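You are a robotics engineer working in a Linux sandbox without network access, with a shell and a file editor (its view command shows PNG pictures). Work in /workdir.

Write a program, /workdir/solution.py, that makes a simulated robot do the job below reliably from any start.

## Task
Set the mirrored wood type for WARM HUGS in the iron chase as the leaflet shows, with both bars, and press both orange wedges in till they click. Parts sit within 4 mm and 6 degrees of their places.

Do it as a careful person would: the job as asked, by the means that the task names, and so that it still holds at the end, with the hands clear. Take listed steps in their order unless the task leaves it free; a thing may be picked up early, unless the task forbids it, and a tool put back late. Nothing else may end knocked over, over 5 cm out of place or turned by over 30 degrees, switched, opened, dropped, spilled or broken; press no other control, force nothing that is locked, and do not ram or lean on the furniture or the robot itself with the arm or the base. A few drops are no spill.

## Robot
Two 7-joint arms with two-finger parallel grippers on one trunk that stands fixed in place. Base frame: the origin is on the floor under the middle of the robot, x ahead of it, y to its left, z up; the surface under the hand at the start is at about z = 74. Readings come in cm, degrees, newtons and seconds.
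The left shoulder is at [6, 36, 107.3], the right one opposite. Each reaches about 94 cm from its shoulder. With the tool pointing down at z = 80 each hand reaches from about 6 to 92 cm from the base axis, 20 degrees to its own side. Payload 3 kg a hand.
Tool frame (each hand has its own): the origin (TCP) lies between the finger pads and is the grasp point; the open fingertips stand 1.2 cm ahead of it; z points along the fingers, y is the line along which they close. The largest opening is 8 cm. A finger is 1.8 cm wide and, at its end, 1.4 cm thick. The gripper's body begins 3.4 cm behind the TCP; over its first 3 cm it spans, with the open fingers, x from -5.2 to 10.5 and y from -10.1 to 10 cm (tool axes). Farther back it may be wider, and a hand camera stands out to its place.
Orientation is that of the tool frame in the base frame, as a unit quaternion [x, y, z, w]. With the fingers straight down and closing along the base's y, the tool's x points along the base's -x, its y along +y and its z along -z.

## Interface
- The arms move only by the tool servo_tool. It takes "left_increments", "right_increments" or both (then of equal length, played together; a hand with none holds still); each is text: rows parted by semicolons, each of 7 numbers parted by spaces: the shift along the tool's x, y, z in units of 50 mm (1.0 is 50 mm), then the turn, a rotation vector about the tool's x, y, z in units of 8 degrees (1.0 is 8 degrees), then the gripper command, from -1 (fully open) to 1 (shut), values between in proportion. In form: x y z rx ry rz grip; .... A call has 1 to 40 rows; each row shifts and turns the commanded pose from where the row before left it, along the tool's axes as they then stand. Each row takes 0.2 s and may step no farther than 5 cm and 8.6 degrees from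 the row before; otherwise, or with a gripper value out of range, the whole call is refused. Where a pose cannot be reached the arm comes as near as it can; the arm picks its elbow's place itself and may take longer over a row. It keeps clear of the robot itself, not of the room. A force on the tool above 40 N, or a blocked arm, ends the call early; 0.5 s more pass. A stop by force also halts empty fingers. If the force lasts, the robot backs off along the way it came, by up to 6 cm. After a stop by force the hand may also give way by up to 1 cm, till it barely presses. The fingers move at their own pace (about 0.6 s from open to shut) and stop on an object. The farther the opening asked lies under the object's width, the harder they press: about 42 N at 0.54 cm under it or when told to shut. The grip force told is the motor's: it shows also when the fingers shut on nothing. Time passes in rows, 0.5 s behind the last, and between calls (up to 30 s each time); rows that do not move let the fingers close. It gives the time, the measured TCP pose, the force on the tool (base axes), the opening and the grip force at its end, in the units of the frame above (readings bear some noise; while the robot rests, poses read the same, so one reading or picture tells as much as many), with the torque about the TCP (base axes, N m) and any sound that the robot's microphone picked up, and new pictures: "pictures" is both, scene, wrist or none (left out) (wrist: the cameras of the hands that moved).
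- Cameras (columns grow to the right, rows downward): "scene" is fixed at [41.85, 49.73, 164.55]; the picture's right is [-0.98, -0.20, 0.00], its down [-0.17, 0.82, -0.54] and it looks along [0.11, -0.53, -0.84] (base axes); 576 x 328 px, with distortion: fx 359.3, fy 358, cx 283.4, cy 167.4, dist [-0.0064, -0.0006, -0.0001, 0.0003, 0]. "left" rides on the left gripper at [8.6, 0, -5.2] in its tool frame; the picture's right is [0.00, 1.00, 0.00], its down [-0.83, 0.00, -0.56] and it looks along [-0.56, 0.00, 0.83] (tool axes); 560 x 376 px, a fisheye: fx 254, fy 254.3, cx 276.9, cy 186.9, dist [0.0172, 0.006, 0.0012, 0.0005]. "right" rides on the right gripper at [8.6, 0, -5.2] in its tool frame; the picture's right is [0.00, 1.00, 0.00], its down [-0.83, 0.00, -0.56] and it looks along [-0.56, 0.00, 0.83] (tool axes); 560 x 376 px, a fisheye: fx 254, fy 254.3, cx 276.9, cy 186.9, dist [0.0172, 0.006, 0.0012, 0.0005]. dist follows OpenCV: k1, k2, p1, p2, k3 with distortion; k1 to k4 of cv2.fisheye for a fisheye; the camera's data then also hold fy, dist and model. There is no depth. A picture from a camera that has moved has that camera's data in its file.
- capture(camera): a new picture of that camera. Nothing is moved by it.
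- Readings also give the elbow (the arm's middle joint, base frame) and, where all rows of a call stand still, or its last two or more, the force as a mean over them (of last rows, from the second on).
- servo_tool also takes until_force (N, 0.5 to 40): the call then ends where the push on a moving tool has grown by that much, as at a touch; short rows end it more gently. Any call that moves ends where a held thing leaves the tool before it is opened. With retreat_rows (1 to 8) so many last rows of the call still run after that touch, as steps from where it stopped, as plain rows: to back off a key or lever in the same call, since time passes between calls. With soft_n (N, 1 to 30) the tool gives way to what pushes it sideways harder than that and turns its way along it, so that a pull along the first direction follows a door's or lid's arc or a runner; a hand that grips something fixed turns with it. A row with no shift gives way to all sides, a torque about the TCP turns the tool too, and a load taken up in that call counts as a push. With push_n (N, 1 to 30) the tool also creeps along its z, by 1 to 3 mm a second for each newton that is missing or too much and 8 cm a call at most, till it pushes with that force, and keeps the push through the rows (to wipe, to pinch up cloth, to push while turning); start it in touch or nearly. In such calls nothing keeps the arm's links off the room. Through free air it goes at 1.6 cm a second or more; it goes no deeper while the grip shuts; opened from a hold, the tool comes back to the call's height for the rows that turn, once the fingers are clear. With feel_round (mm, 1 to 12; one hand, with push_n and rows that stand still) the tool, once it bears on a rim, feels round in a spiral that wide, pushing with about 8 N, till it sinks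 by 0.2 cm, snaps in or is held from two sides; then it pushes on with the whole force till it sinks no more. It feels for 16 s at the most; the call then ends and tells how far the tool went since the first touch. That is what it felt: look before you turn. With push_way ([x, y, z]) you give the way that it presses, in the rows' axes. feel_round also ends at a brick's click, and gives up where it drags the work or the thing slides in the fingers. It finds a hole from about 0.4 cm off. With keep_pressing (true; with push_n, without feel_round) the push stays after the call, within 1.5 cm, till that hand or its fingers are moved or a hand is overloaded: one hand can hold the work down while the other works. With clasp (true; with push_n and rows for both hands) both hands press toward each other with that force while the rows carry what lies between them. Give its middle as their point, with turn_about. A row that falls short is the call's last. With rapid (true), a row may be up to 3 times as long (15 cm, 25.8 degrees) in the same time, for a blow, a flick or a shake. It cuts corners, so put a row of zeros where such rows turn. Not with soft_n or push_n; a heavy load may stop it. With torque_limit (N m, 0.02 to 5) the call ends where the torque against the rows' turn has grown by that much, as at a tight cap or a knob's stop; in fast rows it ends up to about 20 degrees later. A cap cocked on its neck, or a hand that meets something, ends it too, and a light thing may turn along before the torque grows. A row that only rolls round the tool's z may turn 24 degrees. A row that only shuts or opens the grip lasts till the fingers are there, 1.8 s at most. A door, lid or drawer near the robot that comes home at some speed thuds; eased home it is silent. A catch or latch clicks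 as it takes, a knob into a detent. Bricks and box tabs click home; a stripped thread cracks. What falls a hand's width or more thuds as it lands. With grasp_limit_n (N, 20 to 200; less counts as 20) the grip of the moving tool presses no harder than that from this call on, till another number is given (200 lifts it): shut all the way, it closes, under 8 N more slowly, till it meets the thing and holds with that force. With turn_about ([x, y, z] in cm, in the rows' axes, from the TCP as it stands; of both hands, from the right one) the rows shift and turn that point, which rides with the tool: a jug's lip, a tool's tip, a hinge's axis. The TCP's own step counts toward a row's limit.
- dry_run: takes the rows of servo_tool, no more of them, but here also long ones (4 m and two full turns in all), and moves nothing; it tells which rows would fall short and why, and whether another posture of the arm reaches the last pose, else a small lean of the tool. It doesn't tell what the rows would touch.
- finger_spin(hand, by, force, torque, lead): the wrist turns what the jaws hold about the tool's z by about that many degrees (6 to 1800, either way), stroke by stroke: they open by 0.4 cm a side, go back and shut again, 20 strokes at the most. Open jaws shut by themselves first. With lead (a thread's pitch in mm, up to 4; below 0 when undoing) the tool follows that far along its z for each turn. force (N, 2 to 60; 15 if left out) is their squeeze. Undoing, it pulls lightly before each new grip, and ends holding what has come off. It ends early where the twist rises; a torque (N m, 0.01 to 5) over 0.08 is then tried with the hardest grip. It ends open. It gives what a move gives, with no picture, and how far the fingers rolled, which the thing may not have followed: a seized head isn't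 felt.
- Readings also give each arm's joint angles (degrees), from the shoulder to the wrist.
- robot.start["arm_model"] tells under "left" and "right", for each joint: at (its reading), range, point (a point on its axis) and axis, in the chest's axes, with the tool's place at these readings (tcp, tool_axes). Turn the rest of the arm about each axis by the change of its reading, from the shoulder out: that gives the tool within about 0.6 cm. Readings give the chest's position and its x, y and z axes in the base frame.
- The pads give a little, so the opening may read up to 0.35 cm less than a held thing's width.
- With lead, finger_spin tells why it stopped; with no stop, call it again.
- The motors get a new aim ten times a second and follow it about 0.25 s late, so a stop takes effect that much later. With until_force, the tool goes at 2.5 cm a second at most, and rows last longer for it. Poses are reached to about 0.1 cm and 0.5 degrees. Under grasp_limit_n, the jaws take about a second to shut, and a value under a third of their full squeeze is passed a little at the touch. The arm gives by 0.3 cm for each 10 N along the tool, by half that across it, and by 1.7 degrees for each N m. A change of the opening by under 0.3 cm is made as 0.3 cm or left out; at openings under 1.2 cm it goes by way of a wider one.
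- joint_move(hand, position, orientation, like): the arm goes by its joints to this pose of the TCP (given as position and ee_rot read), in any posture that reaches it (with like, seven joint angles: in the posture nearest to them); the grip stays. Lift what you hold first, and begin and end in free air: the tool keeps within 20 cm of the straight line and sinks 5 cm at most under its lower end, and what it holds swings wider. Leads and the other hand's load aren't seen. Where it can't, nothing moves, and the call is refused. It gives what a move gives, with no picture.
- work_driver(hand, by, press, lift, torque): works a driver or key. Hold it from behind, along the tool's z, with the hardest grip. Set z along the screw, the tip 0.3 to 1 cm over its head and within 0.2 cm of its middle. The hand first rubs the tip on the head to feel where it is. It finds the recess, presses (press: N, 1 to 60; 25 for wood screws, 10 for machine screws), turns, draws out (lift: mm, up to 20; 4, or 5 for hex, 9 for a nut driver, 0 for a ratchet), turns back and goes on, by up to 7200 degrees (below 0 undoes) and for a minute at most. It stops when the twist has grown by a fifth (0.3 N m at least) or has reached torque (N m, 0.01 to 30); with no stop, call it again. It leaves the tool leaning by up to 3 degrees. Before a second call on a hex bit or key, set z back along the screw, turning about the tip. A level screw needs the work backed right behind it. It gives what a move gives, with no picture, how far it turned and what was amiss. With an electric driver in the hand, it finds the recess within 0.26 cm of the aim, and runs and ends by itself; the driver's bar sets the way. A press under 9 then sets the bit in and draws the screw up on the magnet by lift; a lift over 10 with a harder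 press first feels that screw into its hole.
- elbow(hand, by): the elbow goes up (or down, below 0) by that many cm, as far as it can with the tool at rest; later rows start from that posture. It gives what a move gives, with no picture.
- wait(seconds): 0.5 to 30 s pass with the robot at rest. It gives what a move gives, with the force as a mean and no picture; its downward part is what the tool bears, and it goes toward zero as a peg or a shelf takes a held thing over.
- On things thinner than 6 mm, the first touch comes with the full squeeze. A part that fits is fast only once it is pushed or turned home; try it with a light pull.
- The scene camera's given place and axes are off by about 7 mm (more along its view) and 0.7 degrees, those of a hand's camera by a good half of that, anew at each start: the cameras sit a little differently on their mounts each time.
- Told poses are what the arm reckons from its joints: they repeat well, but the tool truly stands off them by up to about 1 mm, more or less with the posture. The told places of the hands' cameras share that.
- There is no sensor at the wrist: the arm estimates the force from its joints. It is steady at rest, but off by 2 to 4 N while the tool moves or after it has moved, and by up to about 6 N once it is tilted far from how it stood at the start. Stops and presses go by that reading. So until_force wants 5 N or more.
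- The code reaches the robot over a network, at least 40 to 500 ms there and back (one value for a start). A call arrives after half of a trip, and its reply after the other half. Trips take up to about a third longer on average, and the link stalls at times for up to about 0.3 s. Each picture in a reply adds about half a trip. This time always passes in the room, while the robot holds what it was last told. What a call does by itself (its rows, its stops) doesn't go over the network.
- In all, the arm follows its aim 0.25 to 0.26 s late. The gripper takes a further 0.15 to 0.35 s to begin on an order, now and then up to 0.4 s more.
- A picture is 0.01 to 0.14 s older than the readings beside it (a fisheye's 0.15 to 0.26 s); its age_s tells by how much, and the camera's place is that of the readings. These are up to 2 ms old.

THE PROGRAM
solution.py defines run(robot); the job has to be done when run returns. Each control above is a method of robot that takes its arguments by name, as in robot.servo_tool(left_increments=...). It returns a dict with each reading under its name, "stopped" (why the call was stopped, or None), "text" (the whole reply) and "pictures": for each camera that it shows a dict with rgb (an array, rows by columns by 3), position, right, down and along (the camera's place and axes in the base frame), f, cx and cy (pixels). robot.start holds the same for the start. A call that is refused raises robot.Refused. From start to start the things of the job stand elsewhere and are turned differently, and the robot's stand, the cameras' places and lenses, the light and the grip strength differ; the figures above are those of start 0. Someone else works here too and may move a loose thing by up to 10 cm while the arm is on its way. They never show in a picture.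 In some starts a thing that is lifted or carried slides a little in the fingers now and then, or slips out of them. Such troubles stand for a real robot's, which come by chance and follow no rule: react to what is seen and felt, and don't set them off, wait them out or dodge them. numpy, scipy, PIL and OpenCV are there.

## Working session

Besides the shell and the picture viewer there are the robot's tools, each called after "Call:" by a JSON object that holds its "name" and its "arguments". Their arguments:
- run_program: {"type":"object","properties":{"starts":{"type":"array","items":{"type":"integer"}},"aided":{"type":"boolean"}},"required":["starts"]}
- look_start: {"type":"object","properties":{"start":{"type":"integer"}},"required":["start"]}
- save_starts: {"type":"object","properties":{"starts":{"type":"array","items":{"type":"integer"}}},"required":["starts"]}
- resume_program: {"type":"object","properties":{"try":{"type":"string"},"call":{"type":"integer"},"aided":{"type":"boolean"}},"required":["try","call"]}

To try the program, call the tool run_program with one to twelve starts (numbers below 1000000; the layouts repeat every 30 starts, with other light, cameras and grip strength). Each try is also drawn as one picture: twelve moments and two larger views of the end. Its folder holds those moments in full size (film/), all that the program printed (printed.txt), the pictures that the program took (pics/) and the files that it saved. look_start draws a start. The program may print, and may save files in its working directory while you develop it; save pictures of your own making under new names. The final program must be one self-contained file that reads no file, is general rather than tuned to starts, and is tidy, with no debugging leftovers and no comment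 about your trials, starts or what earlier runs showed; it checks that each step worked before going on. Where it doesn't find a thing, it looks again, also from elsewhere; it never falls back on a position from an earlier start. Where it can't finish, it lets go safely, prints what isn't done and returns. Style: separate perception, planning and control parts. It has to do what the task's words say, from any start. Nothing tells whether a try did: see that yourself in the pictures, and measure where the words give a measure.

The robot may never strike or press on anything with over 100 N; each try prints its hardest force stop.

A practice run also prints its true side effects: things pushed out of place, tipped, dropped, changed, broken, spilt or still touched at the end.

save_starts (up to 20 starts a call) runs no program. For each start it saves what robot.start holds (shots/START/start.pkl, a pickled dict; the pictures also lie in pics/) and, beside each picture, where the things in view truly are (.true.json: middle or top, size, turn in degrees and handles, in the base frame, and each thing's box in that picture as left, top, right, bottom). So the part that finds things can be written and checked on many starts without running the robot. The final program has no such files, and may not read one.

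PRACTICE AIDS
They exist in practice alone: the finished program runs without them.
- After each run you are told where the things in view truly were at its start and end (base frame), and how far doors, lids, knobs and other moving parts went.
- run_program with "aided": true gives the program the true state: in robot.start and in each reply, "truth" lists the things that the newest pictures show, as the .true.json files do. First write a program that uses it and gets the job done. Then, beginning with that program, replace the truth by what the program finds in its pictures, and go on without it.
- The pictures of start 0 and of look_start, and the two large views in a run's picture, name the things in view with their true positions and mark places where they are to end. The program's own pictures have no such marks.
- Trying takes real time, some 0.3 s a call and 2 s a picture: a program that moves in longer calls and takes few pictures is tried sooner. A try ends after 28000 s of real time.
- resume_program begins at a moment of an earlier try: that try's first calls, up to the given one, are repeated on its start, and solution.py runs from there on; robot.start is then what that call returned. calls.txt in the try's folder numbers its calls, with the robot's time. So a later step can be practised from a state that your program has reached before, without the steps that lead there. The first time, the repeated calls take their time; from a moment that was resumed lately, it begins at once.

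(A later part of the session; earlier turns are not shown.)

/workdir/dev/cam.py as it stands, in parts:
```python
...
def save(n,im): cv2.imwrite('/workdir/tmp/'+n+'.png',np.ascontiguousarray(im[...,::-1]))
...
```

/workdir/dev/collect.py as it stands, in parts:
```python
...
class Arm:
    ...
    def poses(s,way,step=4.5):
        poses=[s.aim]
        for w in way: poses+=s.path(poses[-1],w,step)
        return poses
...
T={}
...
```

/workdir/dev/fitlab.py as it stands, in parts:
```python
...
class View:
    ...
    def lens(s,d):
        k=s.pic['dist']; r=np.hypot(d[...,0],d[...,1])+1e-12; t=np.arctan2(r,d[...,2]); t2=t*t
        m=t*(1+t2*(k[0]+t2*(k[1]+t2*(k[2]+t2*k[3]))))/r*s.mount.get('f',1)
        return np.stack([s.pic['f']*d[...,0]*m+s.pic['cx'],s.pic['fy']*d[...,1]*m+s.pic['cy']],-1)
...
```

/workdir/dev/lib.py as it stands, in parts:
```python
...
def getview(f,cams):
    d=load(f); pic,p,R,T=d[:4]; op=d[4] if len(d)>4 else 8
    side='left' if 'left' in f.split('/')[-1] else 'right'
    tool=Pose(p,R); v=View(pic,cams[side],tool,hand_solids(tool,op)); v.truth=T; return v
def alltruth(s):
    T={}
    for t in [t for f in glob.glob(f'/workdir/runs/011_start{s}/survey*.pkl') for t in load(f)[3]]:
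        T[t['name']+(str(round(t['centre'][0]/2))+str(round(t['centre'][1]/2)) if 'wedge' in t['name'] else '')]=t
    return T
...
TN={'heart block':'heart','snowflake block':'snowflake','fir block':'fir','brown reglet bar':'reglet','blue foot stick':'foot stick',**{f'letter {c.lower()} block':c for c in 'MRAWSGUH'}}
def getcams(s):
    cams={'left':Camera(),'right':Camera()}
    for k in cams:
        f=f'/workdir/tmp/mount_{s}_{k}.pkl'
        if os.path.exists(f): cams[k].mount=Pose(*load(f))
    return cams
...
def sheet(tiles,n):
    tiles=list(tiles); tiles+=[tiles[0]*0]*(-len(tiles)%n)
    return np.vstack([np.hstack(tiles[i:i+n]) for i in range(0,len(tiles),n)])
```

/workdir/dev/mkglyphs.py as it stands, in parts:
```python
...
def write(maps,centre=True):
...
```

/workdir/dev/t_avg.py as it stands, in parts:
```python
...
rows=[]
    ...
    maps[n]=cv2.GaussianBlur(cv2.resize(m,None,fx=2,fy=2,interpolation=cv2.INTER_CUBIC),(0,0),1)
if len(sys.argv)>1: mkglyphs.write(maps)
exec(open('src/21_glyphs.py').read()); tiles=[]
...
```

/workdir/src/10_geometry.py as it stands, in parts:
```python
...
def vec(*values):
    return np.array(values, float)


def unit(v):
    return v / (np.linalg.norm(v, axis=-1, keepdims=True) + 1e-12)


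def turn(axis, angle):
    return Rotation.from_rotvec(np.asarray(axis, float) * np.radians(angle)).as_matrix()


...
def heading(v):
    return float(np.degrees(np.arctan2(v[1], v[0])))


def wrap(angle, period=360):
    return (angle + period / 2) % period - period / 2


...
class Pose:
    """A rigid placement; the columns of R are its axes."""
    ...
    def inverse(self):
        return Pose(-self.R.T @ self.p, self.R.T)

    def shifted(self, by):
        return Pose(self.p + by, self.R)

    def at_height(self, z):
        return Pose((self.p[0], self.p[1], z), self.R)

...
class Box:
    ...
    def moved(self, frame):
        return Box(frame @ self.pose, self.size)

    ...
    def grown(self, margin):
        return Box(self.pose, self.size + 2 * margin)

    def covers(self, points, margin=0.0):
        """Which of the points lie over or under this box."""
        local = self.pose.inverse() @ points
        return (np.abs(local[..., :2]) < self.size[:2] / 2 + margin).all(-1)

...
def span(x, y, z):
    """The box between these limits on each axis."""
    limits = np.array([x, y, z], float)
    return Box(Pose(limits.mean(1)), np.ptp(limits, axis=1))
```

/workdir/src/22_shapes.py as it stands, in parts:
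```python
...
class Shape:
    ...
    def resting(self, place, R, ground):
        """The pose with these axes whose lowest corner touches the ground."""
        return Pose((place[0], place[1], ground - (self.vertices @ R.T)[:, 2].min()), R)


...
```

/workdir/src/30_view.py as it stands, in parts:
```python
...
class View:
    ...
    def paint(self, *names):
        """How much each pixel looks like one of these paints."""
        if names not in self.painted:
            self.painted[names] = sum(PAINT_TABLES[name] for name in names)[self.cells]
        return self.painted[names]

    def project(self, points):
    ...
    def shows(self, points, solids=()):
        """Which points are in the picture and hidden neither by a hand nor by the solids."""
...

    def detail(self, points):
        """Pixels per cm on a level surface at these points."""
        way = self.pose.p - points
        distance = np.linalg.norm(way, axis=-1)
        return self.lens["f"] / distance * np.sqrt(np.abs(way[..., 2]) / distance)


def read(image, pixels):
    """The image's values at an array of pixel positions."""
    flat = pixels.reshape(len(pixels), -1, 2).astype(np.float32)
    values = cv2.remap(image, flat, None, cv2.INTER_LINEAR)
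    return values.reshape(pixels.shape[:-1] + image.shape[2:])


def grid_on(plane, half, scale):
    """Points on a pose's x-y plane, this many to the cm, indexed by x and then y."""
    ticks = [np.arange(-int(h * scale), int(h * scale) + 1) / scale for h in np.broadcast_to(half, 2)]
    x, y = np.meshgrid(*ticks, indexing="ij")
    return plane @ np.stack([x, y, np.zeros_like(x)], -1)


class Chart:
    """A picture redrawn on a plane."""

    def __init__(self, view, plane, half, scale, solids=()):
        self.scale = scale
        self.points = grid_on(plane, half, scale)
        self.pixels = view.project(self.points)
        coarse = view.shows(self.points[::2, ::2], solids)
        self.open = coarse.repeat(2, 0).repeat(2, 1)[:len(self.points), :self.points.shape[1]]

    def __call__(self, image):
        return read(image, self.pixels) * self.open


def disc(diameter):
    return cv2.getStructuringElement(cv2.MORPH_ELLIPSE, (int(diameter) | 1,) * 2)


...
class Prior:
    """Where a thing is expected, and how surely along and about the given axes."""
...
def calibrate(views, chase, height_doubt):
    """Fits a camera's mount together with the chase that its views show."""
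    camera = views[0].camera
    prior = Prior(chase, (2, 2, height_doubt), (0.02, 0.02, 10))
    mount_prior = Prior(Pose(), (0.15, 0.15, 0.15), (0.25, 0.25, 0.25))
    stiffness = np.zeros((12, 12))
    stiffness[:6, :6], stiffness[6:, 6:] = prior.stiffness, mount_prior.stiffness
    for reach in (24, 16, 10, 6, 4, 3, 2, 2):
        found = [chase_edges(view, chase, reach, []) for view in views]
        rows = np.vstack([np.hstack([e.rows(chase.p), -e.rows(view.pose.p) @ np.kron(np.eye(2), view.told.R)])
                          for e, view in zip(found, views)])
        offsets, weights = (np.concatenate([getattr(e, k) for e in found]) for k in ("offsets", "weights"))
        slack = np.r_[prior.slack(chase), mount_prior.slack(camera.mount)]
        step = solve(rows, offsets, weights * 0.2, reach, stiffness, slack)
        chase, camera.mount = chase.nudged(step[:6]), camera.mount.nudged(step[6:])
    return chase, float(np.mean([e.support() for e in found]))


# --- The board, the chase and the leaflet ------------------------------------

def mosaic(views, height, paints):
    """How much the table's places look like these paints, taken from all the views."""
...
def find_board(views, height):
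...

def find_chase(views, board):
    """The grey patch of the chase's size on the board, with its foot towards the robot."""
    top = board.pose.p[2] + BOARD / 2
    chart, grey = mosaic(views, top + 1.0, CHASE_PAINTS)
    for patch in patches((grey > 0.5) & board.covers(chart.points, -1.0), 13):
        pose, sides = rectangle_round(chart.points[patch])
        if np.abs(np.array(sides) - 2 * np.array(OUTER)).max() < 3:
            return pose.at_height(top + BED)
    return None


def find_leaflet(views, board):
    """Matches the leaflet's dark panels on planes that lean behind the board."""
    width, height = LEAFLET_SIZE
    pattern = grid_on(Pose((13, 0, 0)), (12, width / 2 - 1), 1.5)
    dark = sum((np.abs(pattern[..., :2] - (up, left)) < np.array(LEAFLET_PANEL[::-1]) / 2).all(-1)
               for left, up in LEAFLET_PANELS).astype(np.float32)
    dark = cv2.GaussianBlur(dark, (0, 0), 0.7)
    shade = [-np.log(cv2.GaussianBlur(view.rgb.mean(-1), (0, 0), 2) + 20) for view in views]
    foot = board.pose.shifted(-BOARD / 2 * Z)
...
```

View /workdir/tmp/avg.png

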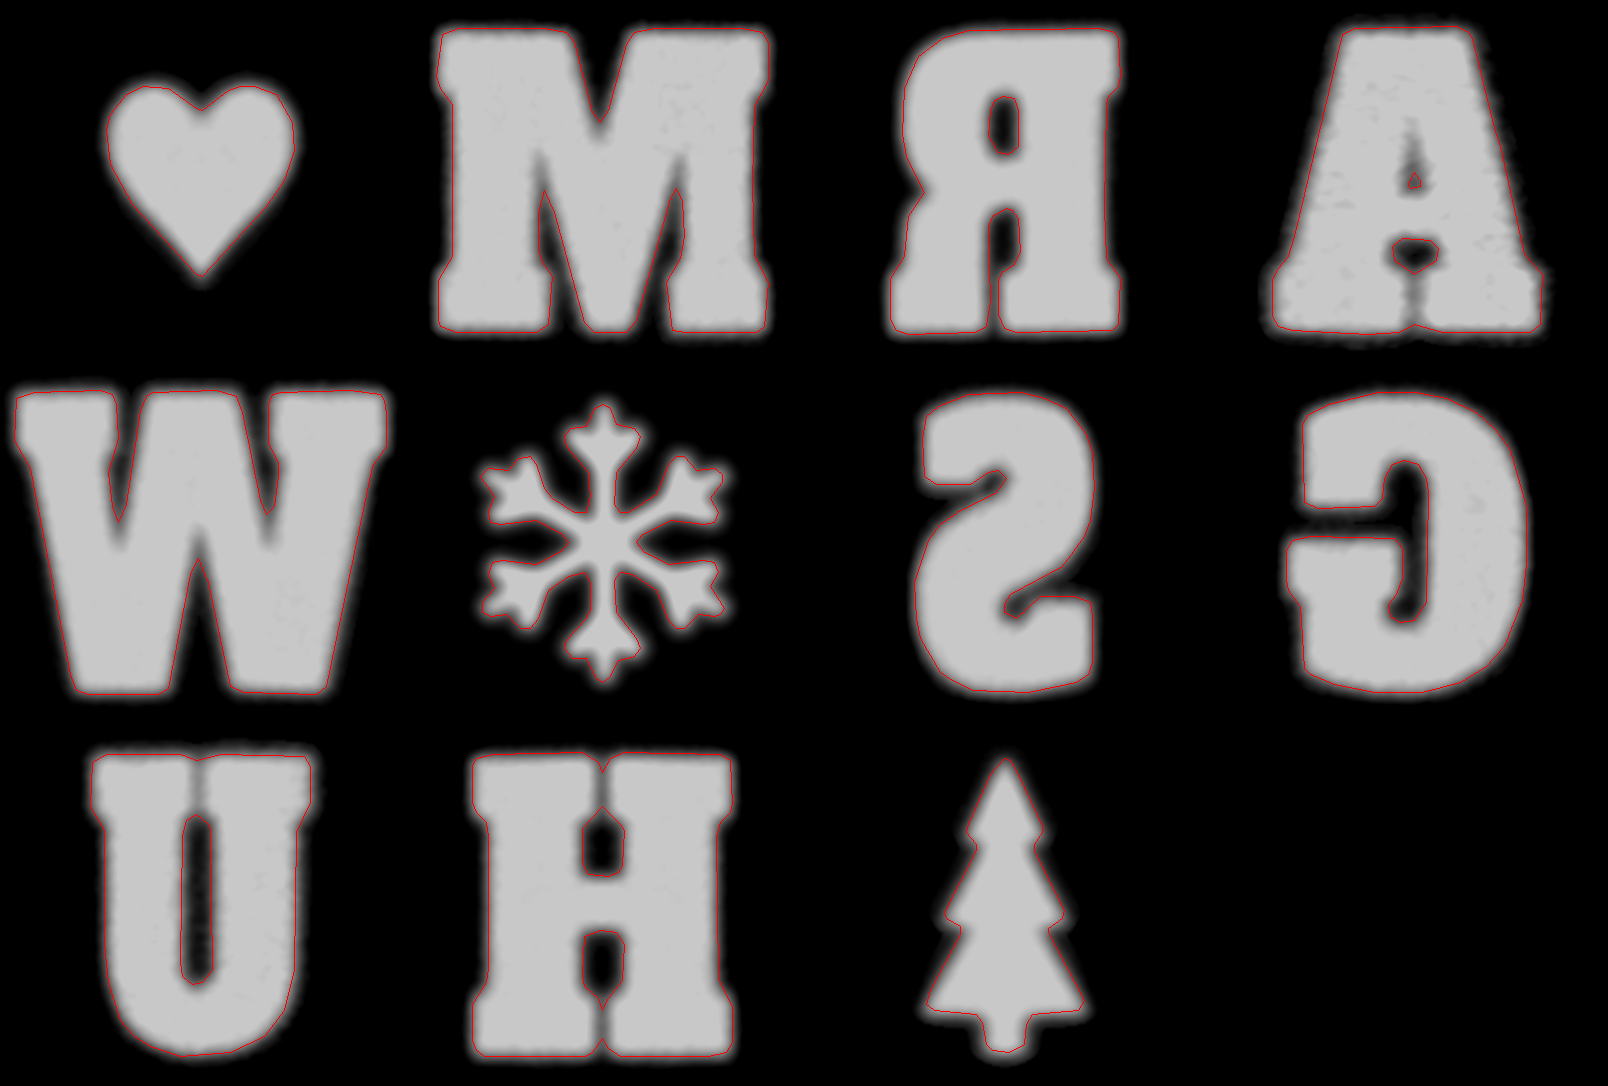

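```bash
cd /workdir && sed -i 's/mkglyphs.write(maps)/mkglyphs.write(maps,False)/' dev/t_avg.py && for i in 1 2 3; do python dev/t_avg.py w | tail -1; done
python - <<'E'
import re
p='/workdir/src/30_view.py'; s=open(p).read()
i=s.index('# --- The board, the chase and the leaflet')
open('/workdir/src/31_fixtures.py','w').write(s[i:].rstrip()+'\n\n\n')
s=s[:i].replace("Prior(Pose(), (0.15, 0.15, 0.15), (0.25, 0.25, 0.25))","Prior(Pose(), (0.3, 0.3, 0.3), (0.35, 0.35, 0.35))")
s=s.replace('''    def detail(self, points):''','''    def toward(self, point, z):
        """The place at this height that the picture shows where it shows the point."""
        eye = self.pose.p
        return eye + (point - eye) * (z - eye[2]) / (point[2] - eye[2])

    def detail(self, points):''')
s=s.replace('''    """A picture redrawn on a plane."""

    def __init__(self, view, plane, half, scale, solids=()):
        self.scale = scale
        self.points = grid_on(plane, half, scale)
        self.pixels = view.project(self.points)
        coarse = view.shows(self.points[::2, ::2], solids)
''','''    """A picture redrawn on a plane, without the hands and what lies before or behind the solids."""

    def __init__(self, view, plane, half, scale, solids=()):
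        self.scale = scale
        self.points = grid_on(plane, half, scale)
        self.pixels = view.project(self.points)
        coarse = view.shows(self.points[::2, ::2])
        beyond = 2 * self.points[::2, ::2] - view.pose.p
        for box in solids:
            coarse[coarse] = ~box.blocks(view.pose.p, beyond[coarse])
''')
open(p,'w').write(s)

p='/workdir/src/31_fixtures.py'; s=open(p).read()
a=s.index('def find_chase'); b=s.index('def find_leaflet')
s=s[:a]+'''def find_table(views, board):
    """The table round the board, as far as its front edge; the floor beyond is wooden."""
    foot = board.pose.shifted(-BOARD / 2 * Z)
    chart, floor = mosaic(views, foot.p[2], ("brown", "wood", "orange"))
    x, y, _ = np.moveaxis(foot.inverse() @ chart.points, -1, 0)
    front = -board.size[0] / 2
    beside = np.abs(y) < board.size[1] / 2 - 5
    while front > -board.size[0] and not floor[beside & (np.abs(x - front + 0.5) < 0.3)].mean() > 0.5:
        front -= 0.25
    side = board.size[1] / 2 + 15
    return span((front - 0.25, board.size[0] / 2 + 18), (-side, side), (-10, 0)).moved(foot)


def rectangle_filter(half, yaw, scale, width):
    """A kernel that is one on a turned rectangle."""
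    points = grid_on(Pose(R=turn(Z, -yaw)), width, scale)[..., :2]
    return np.clip((half - np.abs(points)) * scale + 0.5, 0, 1).prod(-1).astype(np.float32)


def find_chase(views, board):
    """The grey frame with the green board round it; its foot is the side towards the robot."""
    top = board.pose.p[2] + BOARD / 2
    chart, grey = mosaic(views, top + 1.2, ["iron"])
    green = mosaic(views, top + 1.2, ["green"])[1]
    best = (0.9, None)
    for yaw in range(-40, 41, 4):
        inner, outer, near, far = (rectangle_filter(half, yaw, chart.scale, 14) for half in (
            vec(*INNER), vec(*OUTER), vec(*OUTER) + 0.5, vec(*OUTER) + 2))
        score = sum(cv2.filter2D(image.astype(np.float32), -1, ring / ring.sum())
                    for image, ring in ((grey - green, outer - inner), (green - grey, far - near)))
        if score.max() > best[0]:
            place = chart.points.reshape(-1, 3)[score.argmax()]
            best = (score.max(), Pose(place, turn(Z, yaw)).at_height(top + BED))
    return best[1]


'''+s[b:]
open(p,'w').write(s)
E
cat > src/32_parts.py <<'E'
# --- Finding the parts -------------------------------------------------------

GLYPH_SCALE, GLYPH_HALF = 8, 2.5
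GLYPH_YAWS = np.arange(0, 360, 6)
GLYPH_DISC = np.linalg.norm(grid_on(Pose(), GLYPH_HALF, GLYPH_SCALE), axis=-1) < GLYPH_HALF
SLOPES = [turn(turn(Z, way) @ X, 20) for way in range(0, 360, 45)]
ON_SIDES = [turn(X, 90), turn(Y, 90)]
UPSIDE_DOWN = turn(X, 180)


def stamp(shape, yaw, half, scale, blur):
    """A block's inked face as a chart on that face would show it."""
    count, fine = 2 * int(half * scale) + 1, 4
    image = np.zeros((count * fine,) * 2, np.uint8)
    loops = [(loop @ turn(Z, -yaw)[:2, :2])[:, ::-1] * scale * fine + (count * fine - 1) / 2
             for loop in shape.loops]
    cv2.fillPoly(image, [np.rint(loop * 16).astype(np.int32) for loop in loops], 1, shift=4)
    image = cv2.resize(image.astype(np.float32), (count, count), interpolation=cv2.INTER_AREA)
    return cv2.GaussianBlur(image, (0, 0), blur * scale)


def standardised(rows):
    return unit(rows - rows.mean(-1, keepdims=True)).astype(np.float32)


STAMPS = standardised(np.array([stamp(shape, yaw, GLYPH_HALF, GLYPH_SCALE, 0.12)[GLYPH_DISC]
                                for shape in BLOCKS.values() for yaw in GLYPH_YAWS]))


class Sighting:
    """A part in a picture: for each name it might have, scores and poses, the best first."""

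    def __init__(self, view, guesses):
        self.view = view
        self.guesses = {name: sorted(found, key=lambda g: -g[0]) for name, found in guesses.items()}
        self.score, pose = max((found[0] for found in self.guesses.values()), key=lambda g: g[0])
        self.place = pose.p
        self.detail = float(view.detail(pose.p))


def summits(chart, image, blur, least):
    """The places on a chart where the smoothed image peaks."""
    soft = cv2.GaussianBlur(image, (0, 0), blur * chart.scale)
    return chart.points[(soft == cv2.dilate(soft, disc(3 * chart.scale))) & (soft > least)]


def match_glyphs(view, plane, known):
    """For each block, the turns at which its glyph matches the ink near the plane's origin."""
    chart = Chart(view, plane, GLYPH_HALF + 1, GLYPH_SCALE, known)
    windows = sliding_window_view(chart(np.clip(view.ink, -0.04, None) + 0.04), GLYPH_DISC.shape)
    scores = standardised(windows[:, :, GLYPH_DISC].reshape(-1, STAMPS.shape[1])) @ STAMPS.T
    places = grid_on(Pose(), 1, GLYPH_SCALE).reshape(-1, 3) - (BODY / 2 + RELIEF) * Z
    guesses = {}
    for name, score, where in zip(BLOCKS, *(a.reshape(len(BLOCKS), -1) for a in (scores.max(0), scores.argmax(0)))):
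        peaks = (score >= np.roll(score, 1)) & (score > np.roll(score, -1)) & (score > score.max() - 0.12)
        guesses[name] = [(float(score[i]), plane @ Pose(places[where[i]], turn(Z, GLYPH_YAWS[i])))
                         for i in np.flatnonzero(peaks | (score == score.max()))]
    return Sighting(view, guesses)


def sight_block(view, bench, point, known):
    top = BODY + RELIEF
    point = view.toward(point, bench.ground(view.toward(point, point[2] + top / 2)) + top)
    found = match_glyphs(view, Pose(point), known)
    if found.score < 0.88 and bench.uneven(point, 3.5):
        leaning = max((match_glyphs(view, Pose(point + 0.2 * Z, R), known) for R in SLOPES),
                      key=lambda s: s.score)
        found = leaning if leaning.score > found.score + 0.03 else found
    return found


def silhouette_matcher(view, point, colour, known):
    """A function that tells how well a posed shape covers the paint round this point."""
    ray = unit(point - view.pose.p)
    side = unit(np.cross(ray, X))
    plane = Pose(point, np.column_stack([side, np.cross(ray, side), ray]))
    chart = Chart(view, plane, 3.5, 10, known)
    painted = chart(view.paint(*BLOB_PAINTS[colour]))
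    eye = plane.inverse() @ view.pose.p

    def cover(shape, pose):
        rays = plane.inverse() @ (pose @ shape.vertices) - eye
        flat = (eye - rays * eye[2] / rays[:, 2:])[:, 1::-1] * chart.scale + len(painted) // 2
        hull = cv2.convexHull(np.rint(flat * 16).astype(np.int32))
        mask = cv2.fillConvexPoly(np.zeros_like(painted), hull, 1, shift=4) * chart.open
        shared = float((mask * painted).sum())
        return shared / (mask.sum() + painted.sum() - shared + 1)
    middle = (chart.points * painted[..., None]).sum((0, 1)) / (painted.sum() + 1e-6)
    return cover, middle if painted.sum() > 1 else point


BLOB_PAINTS = {"orange": ("orange",), "wood": ("wood", "ink")}


def sight_by_silhouette(view, bench, point, names, stances, known):
    """Tries each way that the named parts can lie against the blob of their paint."""
    cover, point = silhouette_matcher(view, point, SHAPES[names[0]].colour, known)
    ground, guesses = bench.ground(point), {}
    for shape in {SHAPES[name] for name in names}:
        found = []
        for stance in stances:
            place = view.toward(point, shape.resting(point, stance, ground).p[2])
            score, pose = max(((cover(shape, pose), pose) for pose in (
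                Pose(place, turn(Z, yaw) @ stance) for yaw in range(0, 180, 10))), key=lambda g: g[0])
            twin = Pose(place, turn(Z, 180) @ pose.R)
            found += [(score, pose), (cover(shape, twin), twin)]
        guesses.update({name: found for name in names if SHAPES[name] is shape})
    return Sighting(view, guesses)


def sight_bar(view, bench, name, chart):
    """The longest stripe of the bar's paint with other colours on both sides of it."""
    painted, seen = chart(view.paint(SHAPES[name].colour)), chart.open.astype(np.float32)
    if painted.sum() < 8 * chart.scale ** 2:
        return []
    best = (0.4, None)
    for yaw in range(0, 180, 6):
        core, near, far = (rectangle_filter(vec(*half), yaw, chart.scale, 10.5)
                           for half in ((7.5, 0.6), (8.2, 1.5), (9.5, 2.6)))
        inside, around = (cv2.filter2D(painted, -1, k / k.sum()) for k in (core, far - near))
        shown = cv2.filter2D(seen, -1, core / core.sum())
        score = (inside - 1.5 * around) / np.maximum(shown, 0.7) ** 0.5
        if score.max() > best[0]:
            best = (float(score.max()), Pose(chart.points.reshape(-1, 3)[score.argmax()], turn(Z, yaw)))
    score, pose = best
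    if pose is None:
        return []
    ground = bench.ground(pose.p)
    return [Sighting(view, {name: [
        (score, Pose(view.toward(pose.p, ground + height / 2), pose.R @ stance))
        for stance, height in ((np.eye(3), BAR[2]), (ON_SIDES[0], BAR[1]))]})]


def sight_parts(view, bench, names):
    """All that the picture shows of these parts."""
    known = [box.grown(0.1) for box in bench.solids(set(SHAPES) - set(names))]
    area = bench.table.pose.at_height(bench.height + BOARD + 1.0)
    chart = Chart(view, area, bench.table.size[:2] / 2, 3, known)
    chart.open &= (view.detail(chart.points) > 4.5) & ~bench.leaflet_floor().covers(chart.points)
    blocks, wedges = ([name for name in names if SHAPES[name].kind == kind] for kind in ("block", "wedge"))
    found = []
    if blocks:
        found += [sight_block(view, bench, point, known) for point in summits(chart, chart(view.paint("ink")), 1, 0.08)]
    if wedges:
        stances = [ON_SIDES[0], turn(X, 108), np.eye(3), UPSIDE_DOWN]
        found += [sight_by_silhouette(view, bench, point, wedges, stances, known)
                  for point in summits(chart, chart(view.paint("orange")), 0.8, 0.3)]
    for name in names:
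        if SHAPES[name].kind == "bar":
            found += sight_bar(view, bench, name, chart)
    return [s for s in found if s.score > 0.45]


E
cat > src/33_bench.py <<'E'
# --- What is known of the bench ----------------------------------------------

def top_of(box):
    return box.pose.p[2] + box.size[2] / 2


class Bench:
    def __init__(self, table, board, chase, leaflet):
        self.table, self.board, self.chase, self.leaflet = table, board, chase, leaflet
        self.poses = {}

    @property
    def height(self):
        return top_of(self.table)

    def leaflet_floor(self):
        foot = self.leaflet.pose @ (self.leaflet.size * (-0.5, 0, 0.5))
        frame = Pose(foot, turn(Z, heading(self.leaflet.pose.R[:, 1]) - 90))
        return span((-0.5, 25), (-LEAFLET_SIZE[0] / 2 - 1, LEAFLET_SIZE[0] / 2 + 1), (0, 1)).moved(frame)

    def solids(self, names):
        return [box.moved(self.poses[name]) for name in names if name in self.poses for box in SHAPES[name].solids]

    def ground(self, point):
        bed = CHASE_SOLIDS[0].moved(self.chase)
        return max([self.height] + [top_of(box) for box in (self.board, bed) if box.covers(point, 0.3)])

    def uneven(self, point, radius):
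        bed = CHASE_SOLIDS[0].moved(self.chase)
        return bed.covers(point, radius) or self.board.covers(point, radius) != self.board.covers(point, -radius)
E
cat >> dev/lib.py <<'E'
def getbench(s):
    cams=getcams(s)
    V=[getview(f,cams) for f in sorted(glob.glob(f'/workdir/runs/011_start{s}/survey*.pkl'))]
    b=find_board(V,74.6); return cams,V,Bench(find_table(V,b),b,find_chase(V,b),find_leaflet(V[2:4],b))
E
cat > dev/t_sight.py <<'E'
exec(open('/workdir/dev/lib.py').read())
for s in [int(a) for a in sys.argv[1:]] or (0,2,4,5,9,11,16,17,22,24,25,29):
    t0=time.time(); cams,V,B=getbench(s); T=alltruth(s); t1=time.time()
    S=[x for v in V for x in sight_parts(v,B,list(SHAPES))]
    print('START',s,'front',round(B.board.pose.p[0]-17.5-(B.table.pose.p[0]-B.table.size[0]/2),1),'chase',B.chase.p,heading(B.chase.R[:,0]),'t',round(t1-t0,1),round(time.time()-t1,1),len(S))
    used=set(); line=''
    for k,t in T.items():
        n=TN.get(t['name'],'left wedge' if 'wedge' in k else None)
        if not n: continue
        near=[x for x in S if np.linalg.norm(x.place[:2]-t['centre'][:2])<2.5 and n in x.guesses]; used|={id(x) for x in near}
        if not near: print('   MISSING',n,t['centre']); continue
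        x=max(near,key=lambda x:x.detail); sc,P=x.guesses[n][0]; other=max([g[0][0] for m,g in x.guesses.items() if SHAPES[m] is not SHAPES[n]],default=0)
        dy=wrap(heading(P.R[:,0])-t['yaw'],180 if n in('H','S','snowflake','reglet','foot stick','left wedge') else 360); d=np.linalg.norm(P.p[:2]-t['centre'][:2])
        if sc-other<.05 or abs(dy)>10 or d>1.2 or sc<.7: print('   ',n,'tilt',t['tilt'],'detail %.1f score %.2f other %.2f d %.1f dyaw %.0f'%(x.detail,sc,other,d,dy),len(near))
    for x in S:
        if id(x) not in used: print('    FALSE',max(x.guesses,key=lambda n:x.guesses[n][0][0]),x.place,'%.2f %.1f'%(x.score,x.detail))
E
python dev/t_sight.py
```

```text
fir [31] [158.5 293. ] [ 0.   -5.25]
fir [33] [158.5 293. ] [ 0.   -6.25]
fir [33] [158.5 293. ] [ 0.   -6.75]
START 0 front 3.4 chase [60.  -1.5 75. ] 0.0 t 1.4 3.6 30
    A tilt 0 detail 7.2 score 0.97 other 0.94 d 0.5 dyaw 3 3
    R tilt 0 detail 8.3 score 0.98 other 0.96 d 0.1 dyaw 1 1
    H tilt 0 detail 6.9 score 0.98 other 0.95 d 0.6 dyaw -1 3
    U tilt 0 detail 6.2 score 0.98 other 0.94 d 0.1 dyaw 1 2
    G tilt 12 detail 5.8 score 0.92 other 0.92 d 0.5 dyaw -3 2
   MISSING snowflake [48.7, -14.6, 75.8]
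START 2 front 3.5 chase [65.5  8.  75. ] 0.0 t 1.4 4.1 30
    W tilt 0 detail 5.4 score 0.97 other 0.93 d 0.6 dyaw 2 1
    A tilt 0 detail 6.6 score 0.97 other 0.95 d 0.3 dyaw -1 2
    R tilt 0 detail 6.9 score 0.98 other 0.95 d 0.5 dyaw -3 4
    H tilt 0 detail 7.5 score 0.97 other 0.94 d 0.2 dyaw 1 2
    U tilt 0 detail 5.3 score 0.98 other 0.94 d 0.7 dyaw -1 1
    G tilt 0 detail 5.1 score 0.97 other 0.93 d 0.3 dyaw 3 1
   MISSING snowflake [43.9, 8.6, 75.8]
START 4 front 3.3 chase [60.  3. 75.] 0.0 t 1.4 3.3 33
    A tilt 0 detail 5.9 score 0.98 other 0.94 d 0.4 dyaw 2 2
    R tilt 0 detail 7.4 score 0.98 other 0.96 d 0.1 dyaw -4 3
    fir tilt 0 detail 7.9 score 0.76 other 0.79 d 0.6 dyaw 34 3
    U tilt 0 detail 6.1 score 0.98 other 0.95 d 0.4 dyaw -0 2
    FALSE reglet [35.28 15.08 74.85] 0.73 4.6
START 5 front 3.8 chase [65.  -1.5 75. ] 0.0 t 1.3 4.5 30
    W tilt 0 detail 4.5 score 0.92 other 0.91 d 0.6 dyaw 2 1
    R tilt 0 detail 7.6 score 0.98 other 0.96 d 0.6 dyaw -3 3
    H tilt 0 detail 6.9 score 0.98 other 0.95 d 0.7 dyaw 2 2
    U tilt 0 detail 7.2 score 0.98 other 0.94 d 0.6 dyaw 1 2
    G tilt 0 detail 5.4 score 0.96 other 0.93 d 0.7 dyaw 2 2
   MISSING snowflake [58.5, 35.1, 75.6]
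    foot stick tilt 0 detail 6.1 score 0.89 other 0.00 d 1.2 dyaw -3 4
START 9 front 3.2 chase [60.5  7.5 75. ] 0.0 t 1.4 3.8 32
    W tilt 0 detail 5.1 score 0.97 other 0.93 d 0.1 dyaw -2 2
    A tilt 0 detail 6.1 score 0.98 other 0.94 d 0.1 dyaw -3 2
    R tilt 0 detail 7.0 score 0.97 other 0.95 d 0.1 dyaw 2 3
    reglet tilt 0 detail 6.5 score 0.65 other 0.00 d 0.6 dyaw 1 2
    H tilt 0 detail 7.9 score 0.99 other 0.94 d 0.1 dyaw 0 2
    U tilt 0 detail 7.3 score 0.98 other 0.93 d 0.1 dyaw 2 3
START 11 front 3.2 chase [70. 13. 75.] 0.0 t 1.2 3.2 30
    W tilt 0 detail 4.8 score 0.96 other 0.93 d 0.4 dyaw 2 1
    A tilt 0 detail 5.9 score 0.97 other 0.93 d 0.7 dyaw 0 1
    R tilt 0 detail 6.0 score 0.97 other 0.96 d 0.3 dyaw -3 1
    M tilt 0 detail 9.0 score 0.78 other 0.93 d 0.1 dyaw -3 3
    H tilt 0 detail 8.1 score 0.97 other 0.94 d 0.5 dyaw 2 2
    U tilt 0 detail 4.9 score 0.93 other 0.94 d 0.8 dyaw 5 1
    G tilt 0 detail 7.2 score 0.97 other 0.93 d 0.6 dyaw -1 2
START 16 front 17.8 chase [50.5 -2.  75. ] 0.0 t 1.3 3.4 26
    A tilt 0 detail 6.0 score 0.98 other 0.94 d 0.3 dyaw -3 2
    R tilt 0 detail 6.8 score 0.85 other 0.86 d 0.7 dyaw 96 2
    heart tilt 0 detail 5.8 score 0.98 other 0.86 d 0.4 dyaw 119 2
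    H tilt 0 detail 7.8 score 0.97 other 0.93 d 0.0 dyaw -1 1
START 17 front 3.2 chase [55.5  3.  75. ] 0.0 t 1.3 3.2 25
    W tilt 0 detail 4.8 score 0.97 other 0.93 d 0.1 dyaw 2 2
    A tilt 0 detail 7.1 score 0.99 other 0.94 d 0.2 dyaw -1 2
    R tilt 18 detail 6.6 score 0.92 other 0.94 d 0.5 dyaw 4 2
    H tilt 0 detail 9.0 score 0.98 other 0.94 d 0.0 dyaw 1 1
    U tilt 0 detail 5.3 score 0.97 other 0.95 d 0.2 dyaw -0 2
    G tilt 0 detail 6.5 score 0.98 other 0.94 d 0.2 dyaw -3 2
   MISSING snowflake [45.4, 20.0, 75.8]
START 22 front 3.5 chase [70.5  7.5 75. ] 0.0 t 1.4 4.1 31
    W tilt 0 detail 5.6 score 0.96 other 0.92 d 0.5 dyaw 1 2
    A tilt 13 detail 4.8 score 0.89 other 0.86 d 1.3 dyaw -3 1
    R tilt 0 detail 7.3 score 0.97 other 0.95 d 0.5 dyaw -3 3
    H tilt 0 detail 8.9 score 0.99 other 0.95 d 0.3 dyaw 0 2
   MISSING U [87.2, -22.5, 75.2]
    G tilt 0 detail 5.4 score 0.97 other 0.95 d 0.3 dyaw 2 2
    snowflake tilt 0 detail 6.8 score 0.94 other 0.81 d 0.3 dyaw -57 1
    FALSE S [53.51 14.46 75.65] 0.68 6.0
    FALSE U [53.82 10.4  75.65] 0.67 5.6
START 24 front 18.2 chase [50.   7.5 75. ] 0.0 t 1.4 4.2 30
    A tilt 0 detail 9.1 score 0.98 other 0.94 d 0.5 dyaw -3 3
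    R tilt 0 detail 8.0 score 0.98 other 0.95 d 0.5 dyaw 1 3
    H tilt 0 detail 7.6 score 0.97 other 0.93 d 0.6 dyaw -2 1
    U tilt 0 detail 7.3 score 0.98 other 0.93 d 0.4 dyaw -3 3
   MISSING snowflake [29.0, 6.9, 75.8]
START 25 front 3.1 chase [60.  3. 75.] 0.0 t 1.4 3.6 30
    A tilt 0 detail 7.7 score 0.97 other 0.94 d 0.5 dyaw 1 2
    R tilt 0 detail 8.6 score 0.98 other 0.96 d 0.5 dyaw -2 1
    H tilt 0 detail 7.6 score 0.97 other 0.94 d 0.5 dyaw 0 3
    U tilt 0 detail 6.1 score 0.98 other 0.94 d 0.6 dyaw -1 2
    G tilt 0 detail 6.5 score 0.97 other 0.94 d 0.2 dyaw -0 2
   MISSING snowflake [48.7, 37.0, 75.8]
    left wedge tilt 90 detail 7.7 score 0.66 other 0.00 d 0.7 dyaw 9 1
START 29 front 3.2 chase [65.5 -2.  75. ] 0.0 t 1.3 4.2 37
    A tilt 0 detail 4.7 score 0.97 other 0.93 d 0.2 dyaw 1 1
    R tilt 0 detail 6.6 score 0.70 other 0.88 d 0.6 dyaw 91 4
    H tilt 0 detail 7.8 score 0.98 other 0.94 d 0.2 dyaw 1 3
    U tilt 0 detail 5.4 score 0.97 other 0.95 d 0.2 dyaw 1 1
    G tilt 0 detail 5.7 score 0.98 other 0.94 d 0.1 dyaw -2 2
   MISSING snowflake [42.2, 9.8, 75.5]
    left wedge tilt 90 detail 5.9 score 0.65 other 0.00 d 0.8 dyaw -8 4/workdir/src/31_fixtures.py:29: RuntimeWarning: Mean of empty slice.
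  while front > -board.size[0] and not floor[beside & (np.abs(x - front + 0.5) < 0.3)].mean() > 0.5:
numpy/_core/_methods.py:144: RuntimeWarning: invalid value encountered in scalar divide
  ret = ret.dtype.type(ret / rcount)
```

```bash
cd /workdir && cat > dev/t_paint.py <<'E'
exec(open('/workdir/dev/lib.py').read())
tiles=[]
for s,k in ((25,'survey1_left'),(0,'survey0_right'),(22,'survey1_right'),(29,'survey0_left'),(17,'survey1_right'),(5,'survey2_left')):
    v=getview(f'runs/011_start{s}/{k}.pkl',getcams(s))
    cols={'ink':(255,0,80),'wood':(255,255,0),'brown':(120,60,20),'orange':(255,130,0),'blue':(0,0,255),'green':(0,90,0),'table':(200,200,200),'iron':(90,90,110)}
    im=sum(v.paint(n)[...,None]*np.array(c) for n,c in cols.items()).astype(np.uint8)
    tiles+=[v.lens['rgb'][:300,40:-40],im[:300,40:-40]]
save('paint',sheet(tiles,4))
E
python dev/t_paint.py
```

```text
(no output)
```

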